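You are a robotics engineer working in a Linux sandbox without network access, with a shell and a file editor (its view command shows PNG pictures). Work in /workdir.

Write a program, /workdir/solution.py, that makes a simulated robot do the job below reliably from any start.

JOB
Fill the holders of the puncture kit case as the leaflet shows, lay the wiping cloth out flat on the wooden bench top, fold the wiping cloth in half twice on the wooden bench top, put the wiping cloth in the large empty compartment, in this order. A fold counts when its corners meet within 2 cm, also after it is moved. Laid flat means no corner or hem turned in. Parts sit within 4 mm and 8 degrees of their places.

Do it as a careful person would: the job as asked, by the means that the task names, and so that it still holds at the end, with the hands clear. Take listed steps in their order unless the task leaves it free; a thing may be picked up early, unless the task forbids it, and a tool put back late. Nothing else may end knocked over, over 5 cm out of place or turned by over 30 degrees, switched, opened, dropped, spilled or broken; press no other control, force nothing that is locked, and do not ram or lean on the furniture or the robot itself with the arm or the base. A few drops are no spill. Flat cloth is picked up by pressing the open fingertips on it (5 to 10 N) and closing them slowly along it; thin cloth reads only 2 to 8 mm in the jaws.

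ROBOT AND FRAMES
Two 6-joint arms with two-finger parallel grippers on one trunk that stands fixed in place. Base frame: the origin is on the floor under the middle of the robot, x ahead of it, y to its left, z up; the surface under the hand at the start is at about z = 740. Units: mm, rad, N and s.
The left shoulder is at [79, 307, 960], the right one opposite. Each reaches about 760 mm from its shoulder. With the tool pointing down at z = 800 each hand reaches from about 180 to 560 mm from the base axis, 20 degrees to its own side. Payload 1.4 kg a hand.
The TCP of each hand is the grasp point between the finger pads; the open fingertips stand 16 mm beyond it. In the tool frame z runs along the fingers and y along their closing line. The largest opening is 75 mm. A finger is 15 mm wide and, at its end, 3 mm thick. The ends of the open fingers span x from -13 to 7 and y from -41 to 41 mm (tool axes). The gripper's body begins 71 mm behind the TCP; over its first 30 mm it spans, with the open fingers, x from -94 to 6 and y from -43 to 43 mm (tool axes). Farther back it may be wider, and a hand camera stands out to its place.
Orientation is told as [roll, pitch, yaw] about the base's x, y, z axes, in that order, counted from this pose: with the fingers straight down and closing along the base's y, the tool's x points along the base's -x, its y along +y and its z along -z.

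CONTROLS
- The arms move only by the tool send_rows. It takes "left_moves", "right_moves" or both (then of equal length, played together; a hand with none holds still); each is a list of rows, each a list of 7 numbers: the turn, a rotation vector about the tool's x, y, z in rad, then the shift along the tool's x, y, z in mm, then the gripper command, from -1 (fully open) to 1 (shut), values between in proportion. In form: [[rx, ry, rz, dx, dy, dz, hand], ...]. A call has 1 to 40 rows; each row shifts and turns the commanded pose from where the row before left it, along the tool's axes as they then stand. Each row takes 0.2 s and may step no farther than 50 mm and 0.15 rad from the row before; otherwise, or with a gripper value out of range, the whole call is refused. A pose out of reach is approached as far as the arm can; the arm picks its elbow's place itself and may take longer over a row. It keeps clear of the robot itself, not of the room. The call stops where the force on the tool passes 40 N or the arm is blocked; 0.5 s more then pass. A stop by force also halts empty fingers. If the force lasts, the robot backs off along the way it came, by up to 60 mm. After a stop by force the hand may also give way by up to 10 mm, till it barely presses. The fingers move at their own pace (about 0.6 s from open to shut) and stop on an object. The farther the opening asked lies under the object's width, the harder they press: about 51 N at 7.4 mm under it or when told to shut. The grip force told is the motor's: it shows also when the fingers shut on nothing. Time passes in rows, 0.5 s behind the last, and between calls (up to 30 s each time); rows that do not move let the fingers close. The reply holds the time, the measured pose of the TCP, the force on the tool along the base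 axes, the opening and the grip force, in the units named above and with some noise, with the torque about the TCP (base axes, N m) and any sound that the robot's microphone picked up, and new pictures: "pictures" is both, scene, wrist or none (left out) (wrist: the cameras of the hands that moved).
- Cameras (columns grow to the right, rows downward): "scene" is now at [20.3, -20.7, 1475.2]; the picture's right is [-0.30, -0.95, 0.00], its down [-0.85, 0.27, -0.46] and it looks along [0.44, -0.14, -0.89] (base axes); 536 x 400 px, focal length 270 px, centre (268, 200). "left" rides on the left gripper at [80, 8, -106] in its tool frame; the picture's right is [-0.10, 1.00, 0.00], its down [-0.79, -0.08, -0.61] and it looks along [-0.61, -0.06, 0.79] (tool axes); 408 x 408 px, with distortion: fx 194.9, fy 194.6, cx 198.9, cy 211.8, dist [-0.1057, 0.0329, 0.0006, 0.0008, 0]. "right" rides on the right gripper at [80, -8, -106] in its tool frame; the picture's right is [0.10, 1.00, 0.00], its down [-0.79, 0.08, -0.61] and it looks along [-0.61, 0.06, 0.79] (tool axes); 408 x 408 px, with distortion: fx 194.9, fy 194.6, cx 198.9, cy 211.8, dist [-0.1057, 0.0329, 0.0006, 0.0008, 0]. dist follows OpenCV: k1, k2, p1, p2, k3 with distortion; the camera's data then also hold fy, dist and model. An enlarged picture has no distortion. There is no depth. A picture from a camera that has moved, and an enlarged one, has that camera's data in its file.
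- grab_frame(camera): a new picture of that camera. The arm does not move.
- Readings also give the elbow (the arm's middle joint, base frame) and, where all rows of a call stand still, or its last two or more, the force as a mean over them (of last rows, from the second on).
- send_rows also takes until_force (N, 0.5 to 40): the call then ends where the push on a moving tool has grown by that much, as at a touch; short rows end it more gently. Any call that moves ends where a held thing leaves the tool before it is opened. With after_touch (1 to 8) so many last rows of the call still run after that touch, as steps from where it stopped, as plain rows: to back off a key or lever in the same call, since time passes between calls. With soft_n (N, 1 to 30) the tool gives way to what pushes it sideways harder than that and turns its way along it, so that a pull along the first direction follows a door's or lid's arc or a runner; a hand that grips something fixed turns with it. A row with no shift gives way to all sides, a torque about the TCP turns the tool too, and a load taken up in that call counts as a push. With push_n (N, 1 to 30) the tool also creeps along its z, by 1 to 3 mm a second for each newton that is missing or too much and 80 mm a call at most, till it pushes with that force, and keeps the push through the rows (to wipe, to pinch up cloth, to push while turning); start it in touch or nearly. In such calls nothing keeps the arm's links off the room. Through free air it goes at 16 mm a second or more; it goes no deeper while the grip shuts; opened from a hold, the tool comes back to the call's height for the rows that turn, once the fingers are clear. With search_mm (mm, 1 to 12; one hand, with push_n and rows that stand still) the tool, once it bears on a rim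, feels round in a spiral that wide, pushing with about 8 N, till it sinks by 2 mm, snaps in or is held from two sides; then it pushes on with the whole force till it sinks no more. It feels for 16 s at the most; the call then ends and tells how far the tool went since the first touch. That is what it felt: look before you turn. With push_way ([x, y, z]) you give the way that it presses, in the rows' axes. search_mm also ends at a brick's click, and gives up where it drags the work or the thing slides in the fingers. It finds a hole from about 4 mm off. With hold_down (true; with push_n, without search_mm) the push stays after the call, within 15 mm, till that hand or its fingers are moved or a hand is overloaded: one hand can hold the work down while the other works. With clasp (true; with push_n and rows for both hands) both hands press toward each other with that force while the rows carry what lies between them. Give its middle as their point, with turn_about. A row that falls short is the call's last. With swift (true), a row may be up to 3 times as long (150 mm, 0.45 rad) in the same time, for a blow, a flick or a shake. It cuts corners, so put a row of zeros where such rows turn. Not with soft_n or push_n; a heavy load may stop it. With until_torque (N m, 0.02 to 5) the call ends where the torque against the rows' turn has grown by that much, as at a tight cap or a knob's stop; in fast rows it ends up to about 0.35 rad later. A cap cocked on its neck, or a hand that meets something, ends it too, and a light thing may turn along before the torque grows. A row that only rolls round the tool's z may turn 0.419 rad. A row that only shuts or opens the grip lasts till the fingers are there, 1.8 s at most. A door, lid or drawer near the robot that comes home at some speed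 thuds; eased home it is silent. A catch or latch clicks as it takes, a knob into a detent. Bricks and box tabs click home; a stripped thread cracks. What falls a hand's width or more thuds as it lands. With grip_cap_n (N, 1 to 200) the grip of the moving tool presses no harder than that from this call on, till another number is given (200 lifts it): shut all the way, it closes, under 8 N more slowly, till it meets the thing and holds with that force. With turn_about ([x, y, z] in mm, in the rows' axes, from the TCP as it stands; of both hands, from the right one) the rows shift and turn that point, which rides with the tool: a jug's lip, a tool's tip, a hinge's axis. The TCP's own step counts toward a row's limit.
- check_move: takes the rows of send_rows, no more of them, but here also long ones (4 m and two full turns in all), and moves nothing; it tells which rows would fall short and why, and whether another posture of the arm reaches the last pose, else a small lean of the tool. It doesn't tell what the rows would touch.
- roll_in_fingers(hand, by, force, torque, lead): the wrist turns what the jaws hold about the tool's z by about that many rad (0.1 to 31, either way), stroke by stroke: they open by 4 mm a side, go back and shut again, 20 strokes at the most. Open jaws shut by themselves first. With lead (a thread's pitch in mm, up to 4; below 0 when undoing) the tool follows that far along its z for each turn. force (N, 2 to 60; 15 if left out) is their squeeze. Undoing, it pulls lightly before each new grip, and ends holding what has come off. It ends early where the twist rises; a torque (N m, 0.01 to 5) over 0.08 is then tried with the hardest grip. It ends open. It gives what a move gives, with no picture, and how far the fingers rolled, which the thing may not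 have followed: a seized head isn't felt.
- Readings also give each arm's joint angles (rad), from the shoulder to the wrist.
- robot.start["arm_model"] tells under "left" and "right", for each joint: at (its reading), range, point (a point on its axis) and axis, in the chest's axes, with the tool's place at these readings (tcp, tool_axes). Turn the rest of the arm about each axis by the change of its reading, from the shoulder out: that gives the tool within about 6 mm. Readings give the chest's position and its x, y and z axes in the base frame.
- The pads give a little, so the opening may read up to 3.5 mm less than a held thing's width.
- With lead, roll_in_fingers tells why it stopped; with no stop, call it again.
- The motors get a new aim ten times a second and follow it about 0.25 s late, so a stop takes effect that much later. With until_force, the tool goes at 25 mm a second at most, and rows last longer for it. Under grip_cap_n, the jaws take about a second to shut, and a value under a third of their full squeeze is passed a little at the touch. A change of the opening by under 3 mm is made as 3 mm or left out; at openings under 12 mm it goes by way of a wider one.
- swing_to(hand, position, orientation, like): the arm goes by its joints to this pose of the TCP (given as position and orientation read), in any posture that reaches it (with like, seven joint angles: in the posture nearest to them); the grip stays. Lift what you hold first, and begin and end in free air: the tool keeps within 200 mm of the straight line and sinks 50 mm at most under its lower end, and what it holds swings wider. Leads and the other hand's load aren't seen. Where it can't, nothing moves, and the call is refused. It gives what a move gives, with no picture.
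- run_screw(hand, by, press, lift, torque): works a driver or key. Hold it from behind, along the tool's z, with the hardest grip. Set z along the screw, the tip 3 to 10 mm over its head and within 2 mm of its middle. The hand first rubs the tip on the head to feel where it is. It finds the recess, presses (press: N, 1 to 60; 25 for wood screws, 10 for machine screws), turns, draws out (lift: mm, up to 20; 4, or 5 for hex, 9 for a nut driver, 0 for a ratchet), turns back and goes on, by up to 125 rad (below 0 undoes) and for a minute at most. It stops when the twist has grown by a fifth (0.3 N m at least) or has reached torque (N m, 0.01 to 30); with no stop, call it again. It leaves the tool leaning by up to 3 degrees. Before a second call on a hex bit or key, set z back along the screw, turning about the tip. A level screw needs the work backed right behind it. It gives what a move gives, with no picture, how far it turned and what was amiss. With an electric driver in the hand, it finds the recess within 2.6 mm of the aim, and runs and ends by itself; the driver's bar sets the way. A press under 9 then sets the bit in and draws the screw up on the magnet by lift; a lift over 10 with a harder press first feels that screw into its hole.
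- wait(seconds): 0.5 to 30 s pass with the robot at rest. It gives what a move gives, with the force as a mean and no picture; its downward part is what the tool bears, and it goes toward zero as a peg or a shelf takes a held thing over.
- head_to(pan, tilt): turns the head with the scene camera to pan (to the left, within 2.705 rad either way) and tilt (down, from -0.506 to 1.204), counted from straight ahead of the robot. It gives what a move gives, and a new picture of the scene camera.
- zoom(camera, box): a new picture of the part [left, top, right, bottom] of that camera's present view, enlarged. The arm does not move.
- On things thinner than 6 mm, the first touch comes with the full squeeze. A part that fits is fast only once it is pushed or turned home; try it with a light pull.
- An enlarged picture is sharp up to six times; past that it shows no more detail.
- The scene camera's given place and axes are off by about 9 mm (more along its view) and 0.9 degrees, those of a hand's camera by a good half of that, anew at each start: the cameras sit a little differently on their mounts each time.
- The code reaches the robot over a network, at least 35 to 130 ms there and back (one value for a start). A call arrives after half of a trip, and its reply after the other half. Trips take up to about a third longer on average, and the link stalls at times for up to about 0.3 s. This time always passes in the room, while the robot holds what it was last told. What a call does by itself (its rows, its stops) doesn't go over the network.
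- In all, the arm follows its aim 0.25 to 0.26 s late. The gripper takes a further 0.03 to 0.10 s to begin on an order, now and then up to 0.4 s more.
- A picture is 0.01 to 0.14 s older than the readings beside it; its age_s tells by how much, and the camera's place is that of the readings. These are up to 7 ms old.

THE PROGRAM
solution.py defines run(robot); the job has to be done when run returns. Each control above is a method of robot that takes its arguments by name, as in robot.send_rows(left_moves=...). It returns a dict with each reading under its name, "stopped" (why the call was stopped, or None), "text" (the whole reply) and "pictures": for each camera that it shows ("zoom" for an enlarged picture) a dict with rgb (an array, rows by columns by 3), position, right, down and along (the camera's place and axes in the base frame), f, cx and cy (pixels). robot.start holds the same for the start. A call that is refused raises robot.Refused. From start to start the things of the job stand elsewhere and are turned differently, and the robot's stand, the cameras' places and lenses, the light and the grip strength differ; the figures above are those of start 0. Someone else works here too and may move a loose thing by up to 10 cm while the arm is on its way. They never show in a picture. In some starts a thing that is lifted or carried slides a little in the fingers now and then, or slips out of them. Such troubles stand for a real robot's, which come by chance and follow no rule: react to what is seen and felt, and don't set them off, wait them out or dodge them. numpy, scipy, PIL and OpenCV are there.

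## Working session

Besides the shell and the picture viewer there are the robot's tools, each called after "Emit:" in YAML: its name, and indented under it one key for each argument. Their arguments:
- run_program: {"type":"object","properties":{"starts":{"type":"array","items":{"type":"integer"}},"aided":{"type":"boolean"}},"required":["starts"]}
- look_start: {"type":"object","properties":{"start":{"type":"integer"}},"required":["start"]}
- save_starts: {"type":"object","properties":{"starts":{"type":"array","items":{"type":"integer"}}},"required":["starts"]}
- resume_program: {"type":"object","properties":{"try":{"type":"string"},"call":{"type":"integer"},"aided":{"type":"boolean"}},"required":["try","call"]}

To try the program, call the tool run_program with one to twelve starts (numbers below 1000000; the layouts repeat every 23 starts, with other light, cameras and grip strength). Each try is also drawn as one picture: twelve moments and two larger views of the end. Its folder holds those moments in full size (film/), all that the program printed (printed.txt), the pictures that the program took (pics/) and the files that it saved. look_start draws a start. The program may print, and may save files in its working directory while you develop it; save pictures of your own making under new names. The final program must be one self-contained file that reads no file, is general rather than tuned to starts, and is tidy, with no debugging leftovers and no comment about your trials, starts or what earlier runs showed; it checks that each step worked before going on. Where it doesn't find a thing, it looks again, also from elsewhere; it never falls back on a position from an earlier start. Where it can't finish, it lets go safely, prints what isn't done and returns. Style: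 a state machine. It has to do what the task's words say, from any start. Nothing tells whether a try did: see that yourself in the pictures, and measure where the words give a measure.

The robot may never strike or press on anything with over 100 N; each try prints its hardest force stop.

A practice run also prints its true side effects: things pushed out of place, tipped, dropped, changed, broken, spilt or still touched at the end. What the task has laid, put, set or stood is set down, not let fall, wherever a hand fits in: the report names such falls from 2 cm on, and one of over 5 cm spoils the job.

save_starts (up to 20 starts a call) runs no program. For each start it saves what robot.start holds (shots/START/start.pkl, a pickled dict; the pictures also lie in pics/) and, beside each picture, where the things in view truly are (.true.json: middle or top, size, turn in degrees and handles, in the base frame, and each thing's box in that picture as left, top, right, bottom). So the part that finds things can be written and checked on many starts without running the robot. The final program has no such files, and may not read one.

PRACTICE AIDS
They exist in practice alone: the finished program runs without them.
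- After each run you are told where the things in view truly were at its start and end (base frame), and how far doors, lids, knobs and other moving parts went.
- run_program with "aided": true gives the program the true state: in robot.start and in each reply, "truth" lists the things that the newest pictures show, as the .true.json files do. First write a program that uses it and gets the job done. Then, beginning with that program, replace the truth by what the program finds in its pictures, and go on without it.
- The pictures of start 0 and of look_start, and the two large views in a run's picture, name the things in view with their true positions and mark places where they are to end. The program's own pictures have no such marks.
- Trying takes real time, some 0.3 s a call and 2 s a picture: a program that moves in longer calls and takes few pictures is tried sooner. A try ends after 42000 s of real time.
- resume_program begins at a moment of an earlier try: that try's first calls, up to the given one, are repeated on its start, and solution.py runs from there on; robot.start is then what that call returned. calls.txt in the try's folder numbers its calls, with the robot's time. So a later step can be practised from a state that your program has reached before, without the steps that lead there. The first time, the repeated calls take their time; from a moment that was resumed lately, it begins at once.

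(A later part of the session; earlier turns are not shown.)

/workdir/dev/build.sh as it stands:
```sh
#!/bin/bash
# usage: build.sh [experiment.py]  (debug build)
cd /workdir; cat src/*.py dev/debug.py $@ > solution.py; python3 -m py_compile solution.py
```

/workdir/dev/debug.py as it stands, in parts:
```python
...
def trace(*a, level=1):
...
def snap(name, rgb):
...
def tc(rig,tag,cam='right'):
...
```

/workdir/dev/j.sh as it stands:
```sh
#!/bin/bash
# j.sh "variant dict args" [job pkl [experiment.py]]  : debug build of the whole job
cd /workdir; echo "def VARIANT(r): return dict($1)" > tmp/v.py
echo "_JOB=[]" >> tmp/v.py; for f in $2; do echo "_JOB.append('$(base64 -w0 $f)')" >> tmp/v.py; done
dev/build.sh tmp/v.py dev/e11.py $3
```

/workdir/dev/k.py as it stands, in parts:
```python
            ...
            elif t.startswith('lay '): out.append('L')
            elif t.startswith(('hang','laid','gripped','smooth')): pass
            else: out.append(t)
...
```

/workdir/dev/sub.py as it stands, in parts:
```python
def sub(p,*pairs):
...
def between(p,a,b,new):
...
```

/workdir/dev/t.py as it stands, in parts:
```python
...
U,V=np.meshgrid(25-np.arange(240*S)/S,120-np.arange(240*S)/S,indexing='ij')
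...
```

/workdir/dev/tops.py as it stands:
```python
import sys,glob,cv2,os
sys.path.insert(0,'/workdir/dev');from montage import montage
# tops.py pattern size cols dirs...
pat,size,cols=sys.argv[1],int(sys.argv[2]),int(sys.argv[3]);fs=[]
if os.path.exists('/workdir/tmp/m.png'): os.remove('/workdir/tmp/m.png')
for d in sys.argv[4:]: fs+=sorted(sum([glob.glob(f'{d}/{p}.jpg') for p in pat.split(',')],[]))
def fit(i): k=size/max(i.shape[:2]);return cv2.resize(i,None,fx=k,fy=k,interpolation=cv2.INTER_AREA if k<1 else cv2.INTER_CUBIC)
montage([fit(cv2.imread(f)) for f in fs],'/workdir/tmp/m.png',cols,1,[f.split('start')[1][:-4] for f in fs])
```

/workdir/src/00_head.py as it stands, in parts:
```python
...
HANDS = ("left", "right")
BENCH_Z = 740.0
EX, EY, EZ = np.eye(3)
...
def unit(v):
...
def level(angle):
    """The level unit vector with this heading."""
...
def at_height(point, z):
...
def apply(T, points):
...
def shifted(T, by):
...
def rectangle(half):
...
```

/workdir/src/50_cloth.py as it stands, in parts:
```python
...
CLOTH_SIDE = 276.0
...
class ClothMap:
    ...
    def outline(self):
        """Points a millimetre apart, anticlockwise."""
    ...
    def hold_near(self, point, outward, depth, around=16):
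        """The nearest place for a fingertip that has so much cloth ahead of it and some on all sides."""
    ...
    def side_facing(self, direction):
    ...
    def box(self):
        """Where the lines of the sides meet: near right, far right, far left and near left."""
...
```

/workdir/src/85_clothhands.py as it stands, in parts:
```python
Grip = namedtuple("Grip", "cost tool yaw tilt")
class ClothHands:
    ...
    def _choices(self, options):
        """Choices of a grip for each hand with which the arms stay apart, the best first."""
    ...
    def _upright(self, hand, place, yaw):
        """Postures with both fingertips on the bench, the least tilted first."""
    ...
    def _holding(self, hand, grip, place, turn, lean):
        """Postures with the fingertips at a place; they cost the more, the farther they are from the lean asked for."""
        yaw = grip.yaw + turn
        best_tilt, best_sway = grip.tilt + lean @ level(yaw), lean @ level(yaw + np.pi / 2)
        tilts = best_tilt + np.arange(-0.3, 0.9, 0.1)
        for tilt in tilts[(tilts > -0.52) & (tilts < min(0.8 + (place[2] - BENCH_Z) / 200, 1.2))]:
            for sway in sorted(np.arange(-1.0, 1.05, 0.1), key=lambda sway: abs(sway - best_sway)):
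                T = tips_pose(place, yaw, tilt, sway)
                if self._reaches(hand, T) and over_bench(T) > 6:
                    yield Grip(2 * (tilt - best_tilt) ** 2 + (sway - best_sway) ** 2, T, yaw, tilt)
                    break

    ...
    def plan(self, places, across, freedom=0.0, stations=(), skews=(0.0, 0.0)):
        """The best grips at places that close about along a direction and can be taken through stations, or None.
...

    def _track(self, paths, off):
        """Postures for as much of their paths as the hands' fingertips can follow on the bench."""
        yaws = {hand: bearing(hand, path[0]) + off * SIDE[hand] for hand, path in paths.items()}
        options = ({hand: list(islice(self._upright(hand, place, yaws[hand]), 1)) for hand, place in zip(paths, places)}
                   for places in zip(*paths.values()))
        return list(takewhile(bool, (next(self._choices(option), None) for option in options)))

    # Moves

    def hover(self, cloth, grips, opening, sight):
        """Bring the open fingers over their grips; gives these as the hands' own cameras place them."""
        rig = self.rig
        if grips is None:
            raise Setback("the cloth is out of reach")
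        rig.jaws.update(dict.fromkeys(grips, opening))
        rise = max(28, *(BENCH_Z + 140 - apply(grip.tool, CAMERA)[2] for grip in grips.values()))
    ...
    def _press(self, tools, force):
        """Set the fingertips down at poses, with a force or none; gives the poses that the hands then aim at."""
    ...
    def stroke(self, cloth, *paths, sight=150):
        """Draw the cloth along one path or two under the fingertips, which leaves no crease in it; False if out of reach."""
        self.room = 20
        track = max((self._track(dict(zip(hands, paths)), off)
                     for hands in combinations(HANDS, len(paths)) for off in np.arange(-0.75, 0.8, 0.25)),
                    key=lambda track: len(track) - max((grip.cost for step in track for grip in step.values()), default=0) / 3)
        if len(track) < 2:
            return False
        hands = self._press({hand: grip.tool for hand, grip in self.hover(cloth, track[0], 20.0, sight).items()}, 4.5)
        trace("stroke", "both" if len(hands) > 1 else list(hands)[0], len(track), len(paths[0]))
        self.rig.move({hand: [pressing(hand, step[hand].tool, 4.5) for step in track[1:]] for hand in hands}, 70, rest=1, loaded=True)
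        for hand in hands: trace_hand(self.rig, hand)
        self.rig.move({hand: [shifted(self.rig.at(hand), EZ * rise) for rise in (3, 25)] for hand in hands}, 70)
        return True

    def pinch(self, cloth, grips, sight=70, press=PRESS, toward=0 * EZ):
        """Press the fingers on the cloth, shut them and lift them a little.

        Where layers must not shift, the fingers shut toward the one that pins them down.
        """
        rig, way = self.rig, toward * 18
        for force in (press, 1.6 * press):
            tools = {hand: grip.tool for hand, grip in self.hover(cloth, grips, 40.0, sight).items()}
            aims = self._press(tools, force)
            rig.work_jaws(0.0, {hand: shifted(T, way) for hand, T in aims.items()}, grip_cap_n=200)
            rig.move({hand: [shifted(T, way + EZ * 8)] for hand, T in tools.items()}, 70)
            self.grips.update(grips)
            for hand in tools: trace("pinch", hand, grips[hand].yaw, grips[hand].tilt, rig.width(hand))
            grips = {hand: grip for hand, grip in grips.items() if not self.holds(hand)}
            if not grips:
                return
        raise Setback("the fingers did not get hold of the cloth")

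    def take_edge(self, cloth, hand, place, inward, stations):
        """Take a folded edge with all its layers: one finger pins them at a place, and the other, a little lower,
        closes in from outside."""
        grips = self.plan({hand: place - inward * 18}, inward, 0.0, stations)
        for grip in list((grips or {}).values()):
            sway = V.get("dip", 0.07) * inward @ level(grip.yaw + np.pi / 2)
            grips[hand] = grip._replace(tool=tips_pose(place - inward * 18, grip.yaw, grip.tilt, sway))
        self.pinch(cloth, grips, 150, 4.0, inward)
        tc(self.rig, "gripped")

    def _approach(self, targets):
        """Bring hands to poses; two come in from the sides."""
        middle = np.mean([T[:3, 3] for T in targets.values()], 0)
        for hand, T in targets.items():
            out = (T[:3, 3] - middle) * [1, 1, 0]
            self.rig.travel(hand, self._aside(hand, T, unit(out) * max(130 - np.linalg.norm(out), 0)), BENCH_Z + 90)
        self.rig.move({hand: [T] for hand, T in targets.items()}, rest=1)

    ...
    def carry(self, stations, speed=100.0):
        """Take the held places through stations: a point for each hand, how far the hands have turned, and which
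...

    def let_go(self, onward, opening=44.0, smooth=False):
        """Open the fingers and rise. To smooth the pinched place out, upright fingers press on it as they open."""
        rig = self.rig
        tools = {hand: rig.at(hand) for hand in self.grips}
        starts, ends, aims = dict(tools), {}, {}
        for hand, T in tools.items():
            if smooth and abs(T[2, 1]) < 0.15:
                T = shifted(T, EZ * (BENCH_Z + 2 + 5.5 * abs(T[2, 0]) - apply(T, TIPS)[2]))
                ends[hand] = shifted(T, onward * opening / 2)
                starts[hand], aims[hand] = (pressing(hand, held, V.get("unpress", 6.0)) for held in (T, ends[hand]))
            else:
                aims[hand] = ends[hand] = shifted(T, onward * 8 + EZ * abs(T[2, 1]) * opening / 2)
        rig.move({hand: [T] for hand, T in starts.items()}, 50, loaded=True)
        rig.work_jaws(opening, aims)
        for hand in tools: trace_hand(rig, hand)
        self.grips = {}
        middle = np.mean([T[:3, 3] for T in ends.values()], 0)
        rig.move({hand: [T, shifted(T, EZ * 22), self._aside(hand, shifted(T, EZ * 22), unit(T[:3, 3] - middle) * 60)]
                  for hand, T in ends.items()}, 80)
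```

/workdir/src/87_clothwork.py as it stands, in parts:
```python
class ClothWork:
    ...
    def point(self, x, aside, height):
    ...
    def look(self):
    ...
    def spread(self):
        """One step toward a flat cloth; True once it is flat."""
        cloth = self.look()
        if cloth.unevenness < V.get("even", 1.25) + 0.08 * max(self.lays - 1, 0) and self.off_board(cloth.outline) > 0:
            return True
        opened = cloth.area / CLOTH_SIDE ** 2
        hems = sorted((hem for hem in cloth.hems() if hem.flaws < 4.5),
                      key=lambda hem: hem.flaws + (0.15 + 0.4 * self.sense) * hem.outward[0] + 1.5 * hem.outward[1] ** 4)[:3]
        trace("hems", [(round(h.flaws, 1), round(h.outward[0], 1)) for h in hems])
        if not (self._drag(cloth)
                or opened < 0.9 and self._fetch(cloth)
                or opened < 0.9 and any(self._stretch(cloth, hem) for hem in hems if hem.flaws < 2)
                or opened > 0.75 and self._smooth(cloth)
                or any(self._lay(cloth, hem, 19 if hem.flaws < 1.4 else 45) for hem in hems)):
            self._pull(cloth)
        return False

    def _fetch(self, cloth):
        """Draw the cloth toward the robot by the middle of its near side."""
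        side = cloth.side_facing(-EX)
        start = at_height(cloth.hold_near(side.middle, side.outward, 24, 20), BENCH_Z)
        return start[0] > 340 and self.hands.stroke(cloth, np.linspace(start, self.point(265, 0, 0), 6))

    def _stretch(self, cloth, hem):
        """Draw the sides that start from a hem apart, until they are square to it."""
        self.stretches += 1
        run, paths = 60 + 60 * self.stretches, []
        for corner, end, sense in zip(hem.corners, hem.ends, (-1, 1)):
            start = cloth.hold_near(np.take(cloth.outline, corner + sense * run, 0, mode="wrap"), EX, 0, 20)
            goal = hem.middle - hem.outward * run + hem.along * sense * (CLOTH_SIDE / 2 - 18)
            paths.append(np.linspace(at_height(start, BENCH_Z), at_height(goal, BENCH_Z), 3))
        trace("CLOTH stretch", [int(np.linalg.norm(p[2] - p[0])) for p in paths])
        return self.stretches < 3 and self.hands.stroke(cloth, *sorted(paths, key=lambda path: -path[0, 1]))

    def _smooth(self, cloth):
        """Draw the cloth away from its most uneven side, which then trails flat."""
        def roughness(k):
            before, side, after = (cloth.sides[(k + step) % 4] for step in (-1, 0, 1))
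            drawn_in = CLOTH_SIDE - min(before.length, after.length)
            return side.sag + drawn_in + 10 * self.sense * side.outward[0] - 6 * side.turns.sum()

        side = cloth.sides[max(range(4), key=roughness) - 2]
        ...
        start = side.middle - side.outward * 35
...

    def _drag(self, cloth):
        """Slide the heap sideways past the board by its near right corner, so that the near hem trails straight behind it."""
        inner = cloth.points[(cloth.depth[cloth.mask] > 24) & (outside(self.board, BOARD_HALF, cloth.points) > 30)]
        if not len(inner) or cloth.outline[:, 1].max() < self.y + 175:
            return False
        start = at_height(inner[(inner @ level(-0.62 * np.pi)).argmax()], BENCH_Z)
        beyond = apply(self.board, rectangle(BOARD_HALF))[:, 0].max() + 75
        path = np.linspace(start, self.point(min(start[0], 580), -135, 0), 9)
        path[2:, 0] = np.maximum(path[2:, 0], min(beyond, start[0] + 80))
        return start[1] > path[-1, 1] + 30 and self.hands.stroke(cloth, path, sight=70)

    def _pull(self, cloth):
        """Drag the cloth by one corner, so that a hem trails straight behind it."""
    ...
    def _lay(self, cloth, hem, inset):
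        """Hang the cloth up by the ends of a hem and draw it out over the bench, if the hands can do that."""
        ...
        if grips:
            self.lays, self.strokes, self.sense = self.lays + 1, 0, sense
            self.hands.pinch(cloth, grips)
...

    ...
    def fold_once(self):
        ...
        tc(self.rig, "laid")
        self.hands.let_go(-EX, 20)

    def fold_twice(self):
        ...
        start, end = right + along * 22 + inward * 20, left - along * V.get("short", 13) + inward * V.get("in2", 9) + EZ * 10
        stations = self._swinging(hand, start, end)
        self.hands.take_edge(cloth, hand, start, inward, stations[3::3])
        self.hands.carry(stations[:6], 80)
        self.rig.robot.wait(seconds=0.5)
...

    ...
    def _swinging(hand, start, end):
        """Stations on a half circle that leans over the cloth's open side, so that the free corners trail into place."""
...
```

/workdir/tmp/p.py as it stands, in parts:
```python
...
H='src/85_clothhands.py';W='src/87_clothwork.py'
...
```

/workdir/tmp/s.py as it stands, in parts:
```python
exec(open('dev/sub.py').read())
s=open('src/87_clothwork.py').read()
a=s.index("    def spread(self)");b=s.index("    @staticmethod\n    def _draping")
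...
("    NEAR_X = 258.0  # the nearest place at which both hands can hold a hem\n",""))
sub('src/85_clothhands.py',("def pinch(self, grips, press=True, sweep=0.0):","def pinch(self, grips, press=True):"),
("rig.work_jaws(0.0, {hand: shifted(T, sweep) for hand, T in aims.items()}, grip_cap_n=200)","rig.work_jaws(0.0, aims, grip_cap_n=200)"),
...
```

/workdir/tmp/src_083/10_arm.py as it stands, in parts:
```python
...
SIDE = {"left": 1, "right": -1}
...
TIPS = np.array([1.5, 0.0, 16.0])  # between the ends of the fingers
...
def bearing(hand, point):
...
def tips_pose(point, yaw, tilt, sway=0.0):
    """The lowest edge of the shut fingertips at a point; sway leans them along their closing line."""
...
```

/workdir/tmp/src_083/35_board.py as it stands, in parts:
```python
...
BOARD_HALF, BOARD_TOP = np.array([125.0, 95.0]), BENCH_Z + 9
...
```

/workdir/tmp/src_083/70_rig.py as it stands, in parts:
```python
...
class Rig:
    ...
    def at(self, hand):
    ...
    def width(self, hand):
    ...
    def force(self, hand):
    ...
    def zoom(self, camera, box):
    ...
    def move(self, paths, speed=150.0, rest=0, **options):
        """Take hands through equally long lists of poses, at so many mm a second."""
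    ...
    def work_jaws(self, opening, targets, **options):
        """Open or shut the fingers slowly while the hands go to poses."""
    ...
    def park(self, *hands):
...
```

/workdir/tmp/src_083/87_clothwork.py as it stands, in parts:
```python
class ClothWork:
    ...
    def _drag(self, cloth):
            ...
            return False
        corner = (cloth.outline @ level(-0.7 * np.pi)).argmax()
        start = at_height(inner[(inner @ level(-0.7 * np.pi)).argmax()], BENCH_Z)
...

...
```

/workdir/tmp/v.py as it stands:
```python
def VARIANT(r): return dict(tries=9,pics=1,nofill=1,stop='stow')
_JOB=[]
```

View /workdir/tmp/m.png

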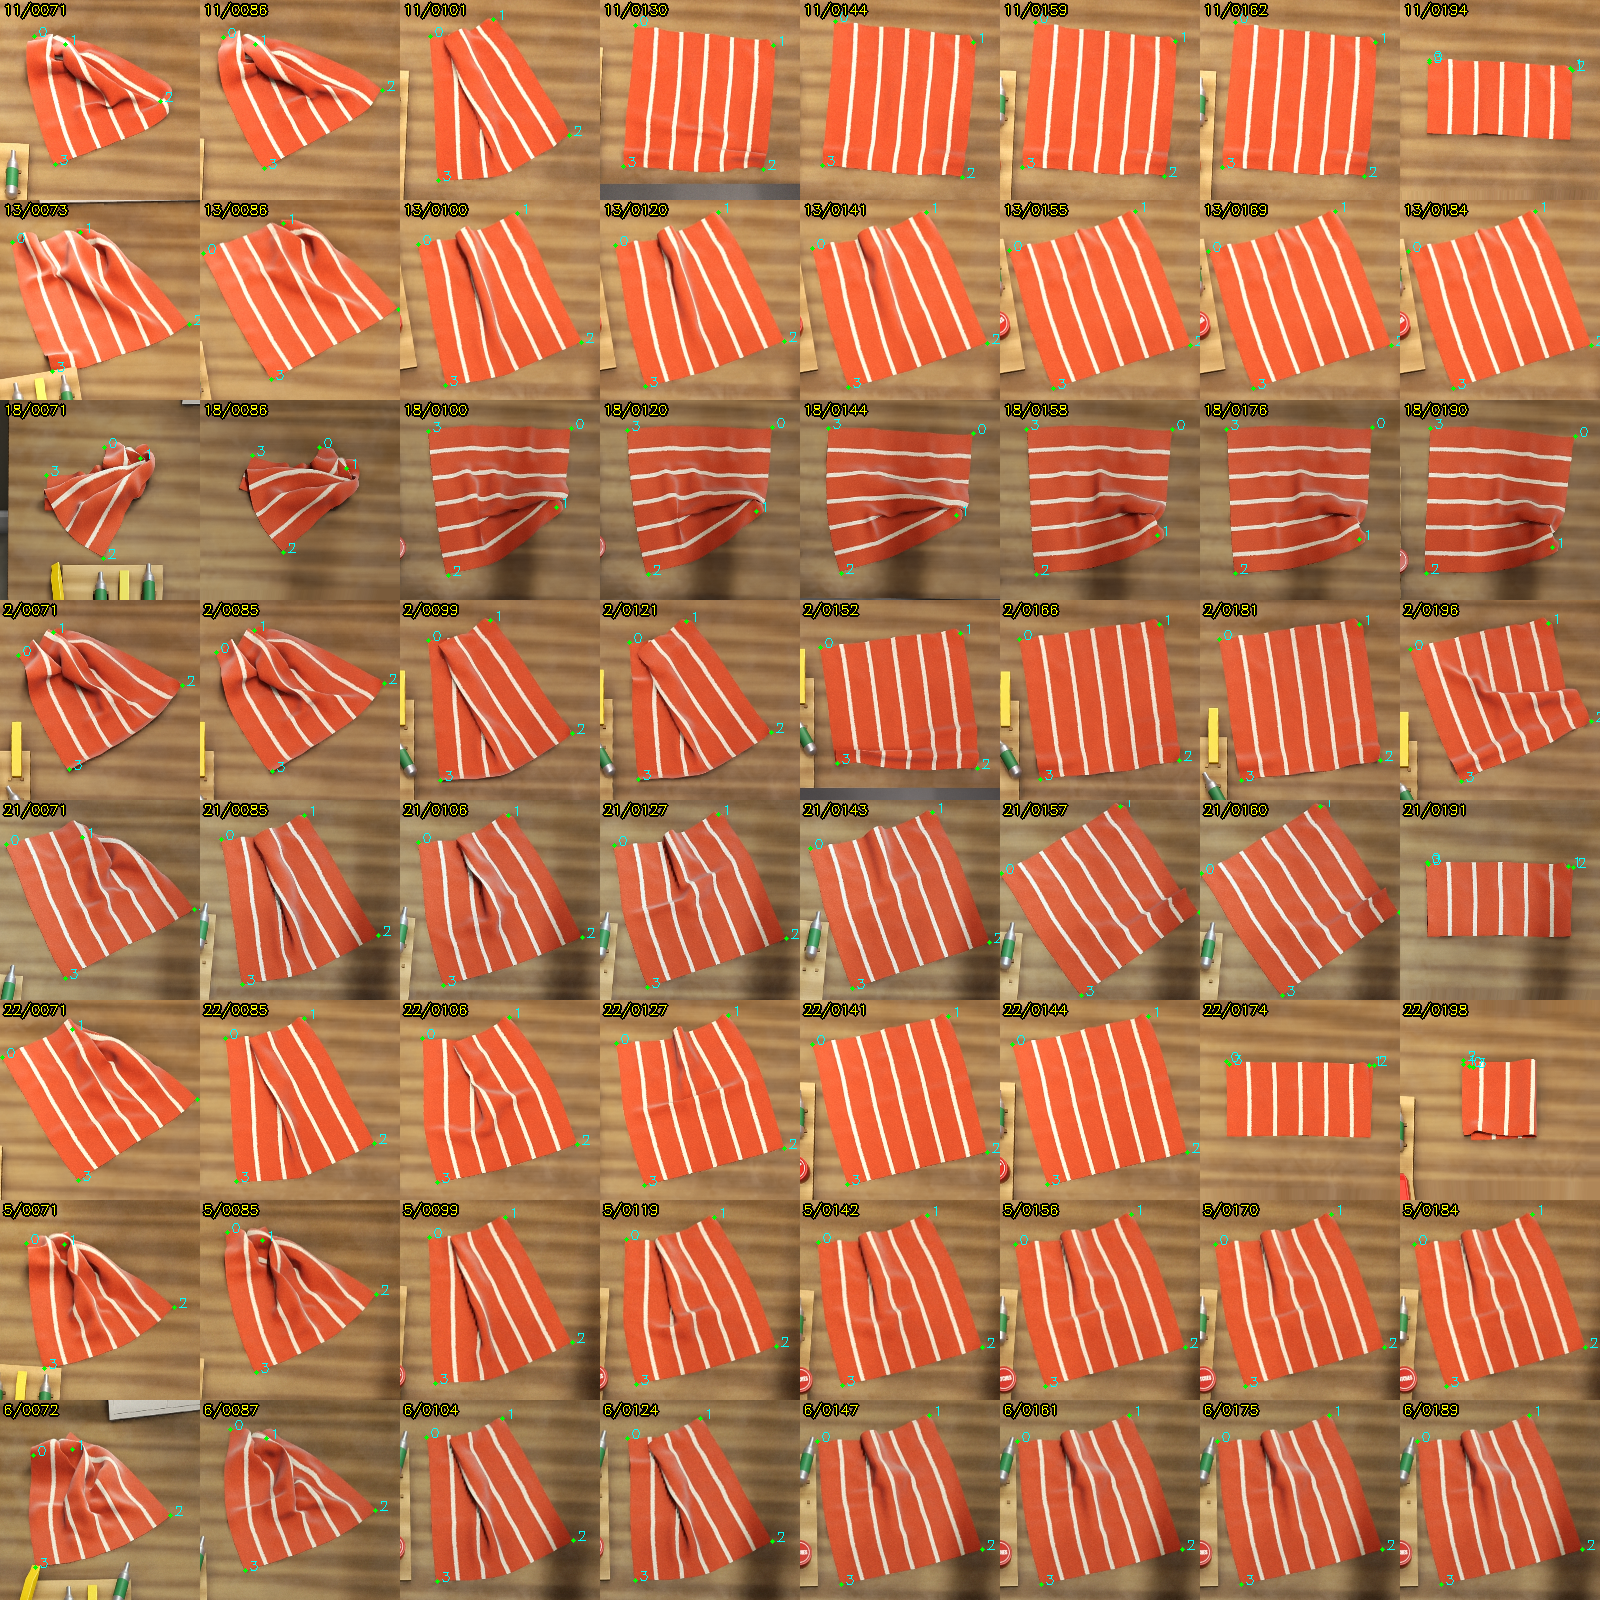

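```bash
cd /workdir; cat > tmp/x.py <<'E'
def main(job):
    w=job.cloth;H=w.hands;rig=job.rig;hand='right'
    for dip,press,pin in ((0.07,4,1),(0.0,4,0),(0.2,4,1)):
        cloth=w.look();right,left=cloth.box[[0,3]];along=unit(left-right);inward=np.cross(along,EZ);place=right+along*22+inward*2
        g=H.plan({hand:place},inward)[hand];g=g._replace(tool=tips_pose(place,g.yaw,g.tilt,dip*inward@level(g.yaw+np.pi/2)))
        T=H.hover(cloth,{hand:g},40,150)[hand].tool;A=H._press({hand:T},press)[hand]
        for o in (22,14,6,0):
            rig.work_jaws(o,{hand:shifted(A,inward*pin*18*(1-o/40))},grip_cap_n=200);snap('hand',rig.zoom(hand,[150,170,250,240]).rgb);trace('CLOTH',o,rig.width(hand),rig.force(hand),apply(rig.at(hand),TIPS)-place)
        rig.move({hand:[shifted(T,inward*pin*18+EZ*12)]},70);snap('hand',rig.zoom(hand,[150,170,250,240]).rgb);trace('CLOTH lifted',rig.width(hand),rig.last['right_grip_force'])
        H.grips={hand:g};H.let_go(0*EZ,30)
E
dev/j.sh "pics=1" "$(ls runs/084_start11/*jfold_twice.pkl)" tmp/x.py; ls runs/084_start11/*jfold_twice.pkl
```

```text
runs/084_start11/0189_jfold_twice.pkl
```

Emit:
resume_program:
  try: "084_start11"
  call: 189
  aided: true

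```text
start 11: the program ran to its end; ended at 346 s after 79 calls; force stops 0; side effects: none; picture: runs/085_start11/film.png
truly, at the start (base frame, mm): puncture kit case middle [453.0, -28.0, 751.0], turned -99.0 degrees; tyre lever middle [367.0, 325.0, 754.0], turned -34.0 degrees; tyre lever middle [385.0, 202.0, 755.0], turned -93.0 degrees; gas cartridge middle [387.0, 245.0, 760.0], turned -93.0 degrees; gas cartridge middle [383.0, 155.0, 760.0], turned -93.0 degrees; patch tin middle [268.0, 177.0, 760.0], turned 42.0 degrees; spoke key middle [289.0, 240.0, 757.0], turned 93.0 degrees; glue bottle middle [291.0, 293.0, 775.0], turned -9.0 degrees; wiping cloth middle [601.0, 311.0, 757.0], its own corners [[632.0, 347.0, 745.0], [666.0, 295.0, 741.0], [518.0, 282.0, 741.0], [532.0, 416.0, 741.0]], 28% lying open; wooden bench top top [590.0, -200.0, 740.0], turned -90.0 degrees; large empty compartment top [547.0, -44.0, 744.0], turned -99.0 degrees; puncture parts board middle [326.0, 226.0, 746.0], turned -93.0 degrees
truly, at the end (base frame, mm): puncture kit case middle [394.0, -435.0, 751.0], turned -99.0 degrees; tyre lever middle [367.0, 325.0, 754.0], turned -34.0 degrees; tyre lever middle [385.0, 202.0, 755.0], turned -93.0 degrees; gas cartridge middle [387.0, 245.0, 760.0], turned -93.0 degrees; gas cartridge middle [383.0, 155.0, 760.0], turned -93.0 degrees; patch tin middle [268.0, 177.0, 760.0], turned 42.0 degrees; spoke key middle [289.0, 240.0, 757.0], turned 93.0 degrees; glue bottle middle [291.0, 293.0, 775.0], turned -9.0 degrees; wiping cloth middle [427.0, -73.0, 742.0], its own corners [[504.0, 58.0, 745.0], [481.0, -206.0, 742.0], [479.0, -211.0, 741.0], [502.0, 58.0, 741.0]], 51% lying open; wooden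 bench top top [590.0, -200.0, 740.0], turned -90.0 degrees; puncture parts board middle [326.0, 226.0, 746.0], turned -93.0 degrees
```

```bash
cd /workdir && grep 'CLOTH\|CRASH\|NOTE' runs/085*/printed.txt | cut -c1-140; python3 dev/tops.py '*hand' 280 6 runs/085*
```

```text
[195 271s] CLOTH 38 u 11.0 0.50 top 8 
[204 281s] CLOTH 22 21.9 [1.3 1.3 2.3] [ 1.84 -4.27 -2.11]
[206 282s] CLOTH 14 13.5 [-4.2 -0.8  4.3] [ 4.65 -5.52 -2.25]
[208 283s] CLOTH 6 7.0 [-2.3 -1.5  4.7] [ 5.5  -6.51 -1.16]
[209 285s] NOTE send_rows stopped in row 1 (right hand): the held thing left the tool; the commanded pose is now the measured one
[211 286s] CLOTH 0 0.0 [-1.  -0.1  4.5] [11.98 -4.66 -2.09]
[213 287s] CLOTH lifted 0.0 22.0
[221 296s] CLOTH 37 u 11.3 0.50 top 9 
[230 305s] CLOTH 22 22.0 [ 0.7 -0.6  4.5] [-1.31 -1.92 -1.73]
[232 307s] CLOTH 14 14.1 [ 0.3 -0.3  2.8] [-1.29 -2.53 -1.83]
[234 309s] CLOTH 6 5.7 [ 1.1 -0.1  2.9] [-1.36 -2.31 -1.81]
[236 315s] CLOTH 0 0.0 [1.3 0.9 3.9] [-1.57 -2.78 -1.8 ]
[238 316s] CLOTH lifted 0.0 44.1
[246 325s] CLOTH 37 u 11.2 0.51 top 8 
[256 335s] CLOTH 22 21.9 [-2.4  0.3  6.5] [-1.93 -2.29 -1.57]
[258 336s] CLOTH 14 14.2 [-3.7  1.2  6.5] [-2.19 -3.24 -2.18]
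[260 338s] CLOTH 6 6.1 [-0.9 -0.4  4.4] [ 8.06 -5.22 -1.65]
[262 340s] CLOTH 0 0.0 [-1.1  0.2  2.7] [11.65 -4.9  -1.77]
[264 342s] CLOTH lifted 0.0 43.6
```

View /workdir/tmp/m.png

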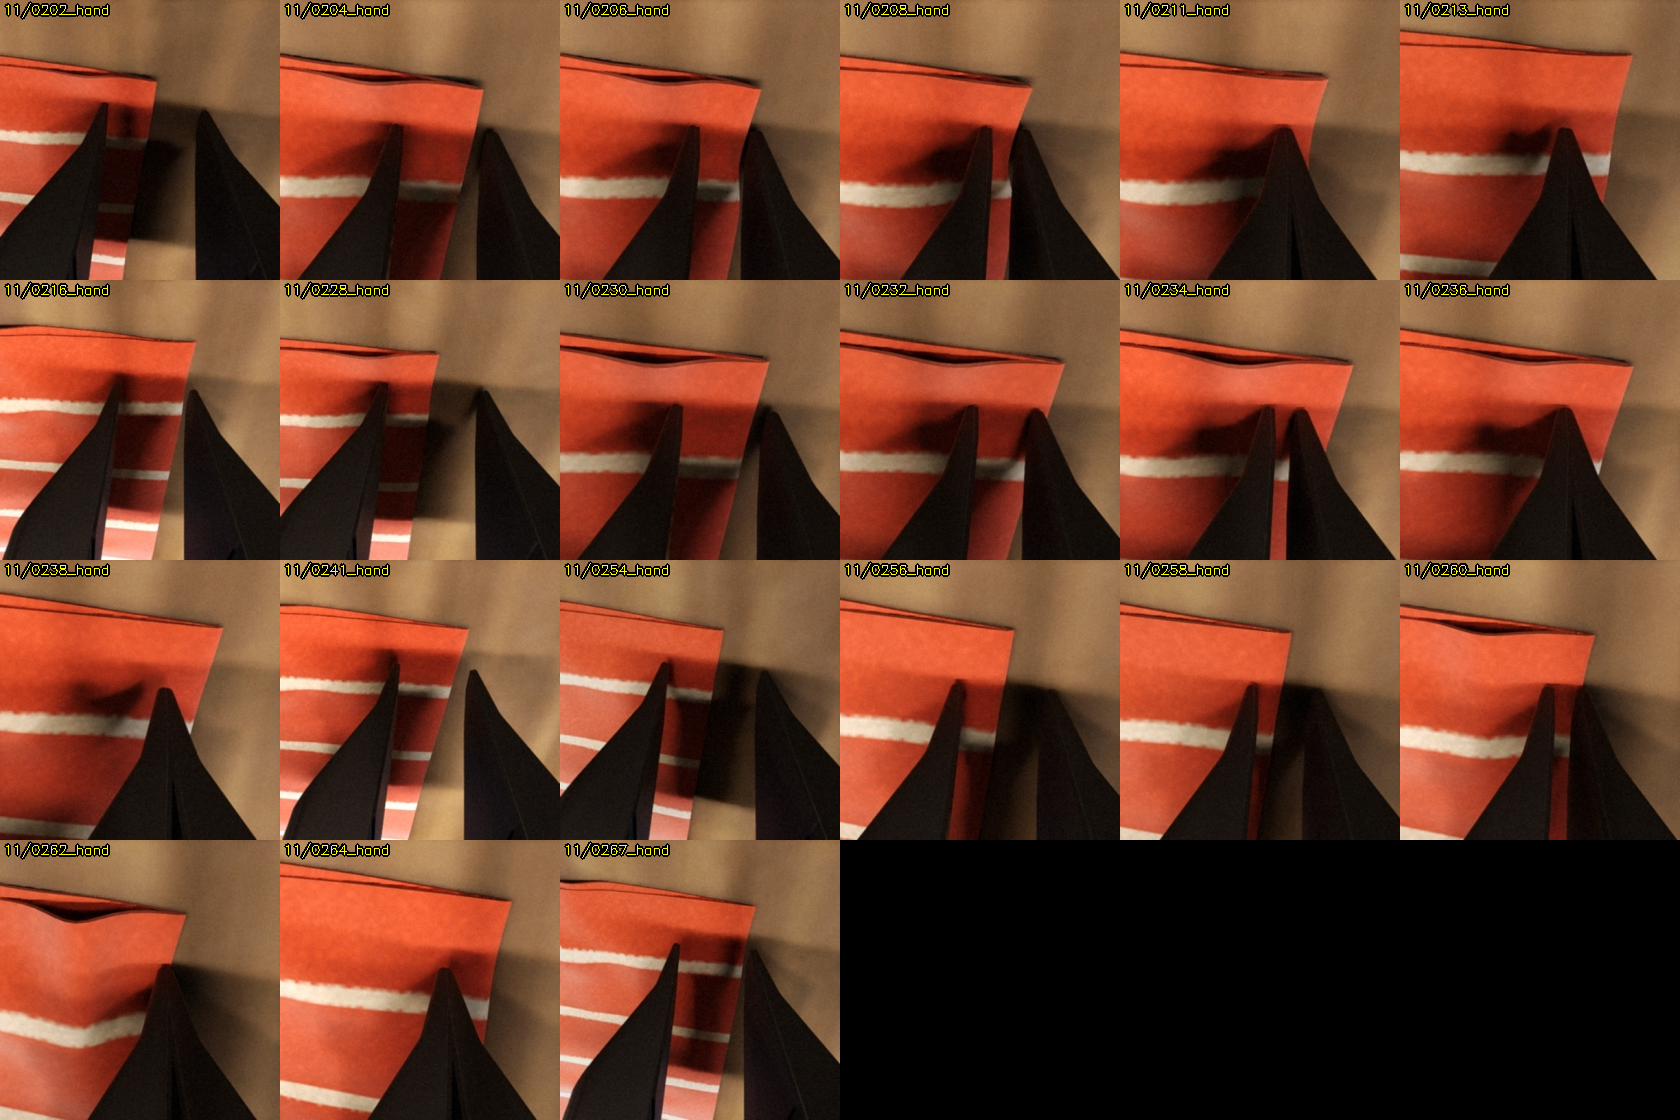

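```bash
cd /workdir; cat > tmp/p.py <<'E'
exec(open('dev/sub.py').read())
H='src/85_clothhands.py';W='src/87_clothwork.py'
between(H,'    def _track(self','    # Moves','''    def _track(self, paths, off):
        """Postures for as much of their paths as the fingertips can follow on the bench; two hands lean apart."""
        track = []
        for places in zip(*paths.values()):
            options = {}
            for hand, place in zip(paths, places):
                grip = Grip(0, None, bearing(hand, paths[hand][0]) + off * SIDE[hand], 0)
                options[hand] = (islice(self._upright(hand, place, grip.yaw), 1) if len(paths) == 1
                                 else self._holding(hand, grip, place, 0, -EY * SIDE[hand] * 0.45))
            track.append(next(self._choices(options), None))
            if track[-1] is None:
                return track[:-1]
        return track

''')
sub(H,('self.hover(cloth, track[0], 20.0, sight)','self.hover(cloth, track[0], 20 if len(paths) == 1 else 3, sight)'),
('''        Where layers must not shift, the fingers shut toward the one that pins them down.
''','''        Where layers must not shift, the fingers shut toward the one that pins them down. Fingers that stay
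        empty try again, harder and farther that way; gives by how much they were moved.
'''),
('''        for force in (press, 1.6 * press):
            tools = {hand: grip.tool for''','''        for force, deeper in ((press, 0), (1.6 * press, 13)):
            tools = {hand: shifted(grip.tool, toward * deeper) for'''),
('''            if not grips:
                return
''','''            if not grips:
                return toward * deeper
'''),
('''        self.pinch(cloth, grips, 150, 4.0, inward)
        tc(self.rig, "gripped")
''','''        return self.pinch(cloth, grips, 150, 4.0, inward)
'''),('V.get("dip", 0.07)','V.get("dip", 0.05)'),
('def let_go(self, onward, opening=44.0, smooth=False):','def let_go(self, onward, opening=44.0, smooth=False, hands=HANDS):'),
('tools = {hand: rig.at(hand) for hand in self.grips}\n        starts','tools = {hand: rig.at(hand) for hand in hands if self.grips.pop(hand, None)}\n        starts'),
('''        self.grips = {}
        middle =''','''        middle ='''))
between(W,'        if not (self._drag(cloth)','    def _fetch(self','''        if not (self._drag(cloth) or opened < 0.9 and self._fetch(cloth) or opened > 0.66 and self._stretch(cloth)
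                or opened > 0.75 and self._smooth(cloth)
                or any(self._lay(cloth, hem, 19 if hem.flaws < 1.4 else 45) for hem in hems)):
            self._pull(cloth)
        return False

''')
between(W,'    def _stretch(self','    def _smooth(self','''    def _stretch(self, cloth):
        """Draw the left and the right side apart where a pleat between them is deepest; False if there is none."""
        left, right = cloth.side_facing(EY).points[::-1], cloth.side_facing(-EY).points
        pairs = []
        for shares in ((0.88, 0.88), (0.55, 0.88), (0.88, 0.55), (0.5, 0.5), (0.12, 0.12)):
            places = [at_height(cloth.hold_near(side[int(share * len(side))], EX, 0, 20), BENCH_Z)
                      for side, share in zip((left, right), shares)]
            span = np.hypot(CLOTH_SIDE - 40, CLOTH_SIDE * (shares[0] - shares[1]))
            pairs.append((span - np.linalg.norm(places[0] - places[1]), places))
        trace("CLOTH stretch", [int(p[0]) for p in pairs])
        self.stretches += 1
        return self.stretches < 6 and any(
            self.hands.stroke(cloth, *([a, a + unit(a - b) * (lack / 2 + 6)] for a, b in (places, places[::-1])))
            for lack, places in sorted(pairs, key=itemgetter(0), reverse=True) if 12 < lack < 100)

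''')
sub(W,('self.point(265, 0, 0)','self.point(265, -20, 0)'),('level(-0.62 * np.pi)','level(-0.7 * np.pi)'),
('''        if not len(inner) or cloth.outline[:, 1].max() < self.y + 175:
''','''        beyond = apply(self.board, rectangle(BOARD_HALF))[:, 0].max() + 75
        if not len(inner) or cloth.outline[:, 1].max() < self.y + 175 or cloth.outline[:, 0].min() < beyond - 150:
'''),('''BENCH_Z)
        beyond = apply(self.board, rectangle(BOARD_HALF))[:, 0].max() + 75
''','''BENCH_Z)
'''),
('self.lays, self.strokes, self.sense = self.lays + 1, 0, sense','self.lays, self.stretches, self.strokes, self.sense = self.lays + 1, 3, 0, sense'),
('''        self.hands.let_go(-EX, 20)
''','''        self.hands.let_go(-EX, 20, hands=["left"])
        self.rig.park("left")
        places, turn, _ = stations[-1]
        self.hands.carry([({"right": at_height(places["right"], BENCH_Z + 5)}, turn, -EX * V.get("tab", 0.25))])
        self.hands.let_go(0 * EX, 16)
'''),
('self.hands.take_edge(cloth, hand, start, inward, stations[3::3])\n        self.hands.carry(stations[:6], 80)',
 'start, end = [start, end] + self.hands.take_edge(cloth, hand, start, inward, self._swinging(hand, start, end)[3::3])\n        self.hands.carry(self._swinging(hand, start, end)[:6], 80)'),
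('        stations = self._swinging(hand, start, end)\n',''))
E
python3 tmp/p.py; sed -i '/^T=tips/d' tmp/t3.py; time python3 tmp/t3.py 084 6 2 5 6 11 13 21 22; sed -n 1,12p tmp/t.py
```

```text
== 2 -90 stroke left 8 9 | stroke right 9 9 | stroke right 6 6 | CLOTH stretch [126  95  94  73  20] stroke both 2 2 | CLOTH stretch [130  96 102  72  18] stroke both 2 2 | CLOTH stretch [ 1  7  0  0 -2] stroke right 2 2 | 
== 5 -146 stroke left 7 9 | stroke right 9 9 | stroke right 6 6 | CLOTH stretch [107  76  79  57  14] stroke both 2 2 | CLOTH stretch [80 50 56 25  1] stroke both 2 2 | CLOTH stretch [46 29 27  9  0] stroke both 2 2 | 
== 6 -200 stroke left 4 9 | stroke right 9 9 | stroke right 6 6 | CLOTH stretch [112  82  79  61  14] stroke both 2 2 | CLOTH stretch [114  83  85  61  14] stroke both 2 2 | CLOTH stretch [44 29 25 10  0] stroke both 2 2 | 
== 11 -50 stroke left 8 9 | stroke right 9 9 | stroke right 6 6 | CLOTH stretch [124  99  93  71  19] stroke both 2 2 | CLOTH stretch [5 5 5 1 1] stroke right 2 2 | CLOTH stretch [3 5 2 4 3] stroke left 2 2 | 
== 13 -132 stroke left 6 9 | stroke right 9 9 | stroke right 6 6 | CLOTH stretch [66 50 52 38 11] stroke both 2 2 | CLOTH stretch [56 39 39 22  2] stroke both 2 2 | CLOTH stretch [36 25 24 11  0] stroke both 2 2 | 
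== 21 -201 stroke right 9 9 | stroke right 6 6 | CLOTH stretch [93 72 67 53 10] stroke both 2 2 | CLOTH stretch [74 51 45 24  1] stroke both 2 2 | CLOTH stretch [43 29 25  6 -1] stroke both 2 2 | CLOTH stretch [20 13 11  1 -1] stroke both 2 2 | 
== 22 0 stroke left 9 9 | stroke right 6 6 | CLOTH stretch [103  80  77  57  14] stroke both 2 2 | CLOTH stretch [83 56 54 25  1] stroke both 2 2 | CLOTH stretch [38 25 20  3  0] stroke both 2 2 | | exec(open('dev/fake.py').read())
for y in (0,-100,-200,-275):
  for rev in (0,np.pi):
    job=fake('runs/067_start5/0463_jfold_once.pkl');w=job.cloth;w.y=y;f=job.rig.robot
    job.rig.calibration.case=lambda:pose(rot(EZ*rev),[400,y-380,740])
    for n,c in (('fold_once',rect(np.array([420,y]),0.05,(137,137))),('fold_twice',rect(np.array([440,y-20]),0.02,(68,138))),('stow',rect(np.array([440,y+49]),0.02,(68,68))))[2*(rev>0):]:
        job.seen=[c];w.look();f.reset()
        try: getattr(w,n)()
        except Setback as e: print(e)
        print(y,n,f.m,np.round([f.T[h][:3,2] for h in HANDS],1).tolist())
real	0m25.062s
user	0m23.750s
sys	0m0.762s
```

```bash
cd /workdir && cat > tmp/p.py <<'E'
exec(open('dev/sub.py').read())
W='src/87_clothwork.py'
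between(W,'        pairs = []\n','    def _smooth(self','''        options = []
        for shares in ((0.88, 0.88), (0.55, 0.88), (0.88, 0.55), (0.5, 0.5), (0.12, 0.12)):
            a, b = (at_height(cloth.hold_near(side[int(share * len(side))], EX, 0, 20), BENCH_Z)
                    for side, share in zip((left, right), shares))
            lack = np.hypot(CLOTH_SIDE - 40, CLOTH_SIDE * (shares[0] - shares[1])) - np.linalg.norm(a - b)
            leftward = np.clip(self.y + 110 - a[1], 0, lack)
            options.append((lack, [a, a + unit(a - b) * (leftward + 6)], [b, b + unit(b - a) * (lack - leftward + 6)]))
        trace("CLOTH stretch", [int(p[0]) for p in options])
        self.stretches += 1
        return self.stretches < 6 and any(self.hands.stroke(cloth, *paths) for lack, *paths
                                          in sorted(options, key=itemgetter(0), reverse=True) if 12 < lack < 100)

''')
E
python3 tmp/p.py; sed -i "s/'gripped','smooth'/'gripped','smooth','stretch'/" dev/k.py; python3 tmp/t.py | grep fold_; dev/j.sh "tries=10,pics=1,nofill=1,stop='restore'"
```

```text
0 fold_once {'left': 0.16, 'right': 0.2, 'gap': 49, 'low': 2} [[0.6, 0.0, -0.8], [-0.3, 0.1, -0.9]]
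0 fold_twice {'left': 9, 'right': 0.1, 'gap': 164, 'low': 12} [[0.6, 0.0, -0.8], [0.7, 0.1, -0.7]]
-100 fold_once {'left': 0.16, 'right': 0.16, 'gap': 43, 'low': -2} [[0.6, 0.0, -0.8], [-0.2, -0.0, -1.0]]
-100 fold_twice {'left': 9, 'right': 0.16, 'gap': 243, 'low': 14} [[0.6, 0.0, -0.8], [0.7, 0.1, -0.7]]
-200 fold_once {'left': 0.16, 'right': 0.08, 'gap': 56, 'low': -9} [[0.6, 0.0, -0.8], [-0.2, -0.0, -1.0]]
-200 fold_twice {'left': 9, 'right': 0.16, 'gap': 329, 'low': 14} [[0.6, 0.0, -0.8], [0.7, 0.1, -0.7]]
-275 fold_once {'left': 0.08, 'right': 0.09, 'gap': 94, 'low': -20} [[0.6, 0.0, -0.8], [-0.2, -0.0, -1.0]]
-275 fold_twice {'left': 9, 'right': 0.17, 'gap': 364, 'low': 13} [[0.6, 0.0, -0.8], [0.7, 0.1, -0.7]]
```

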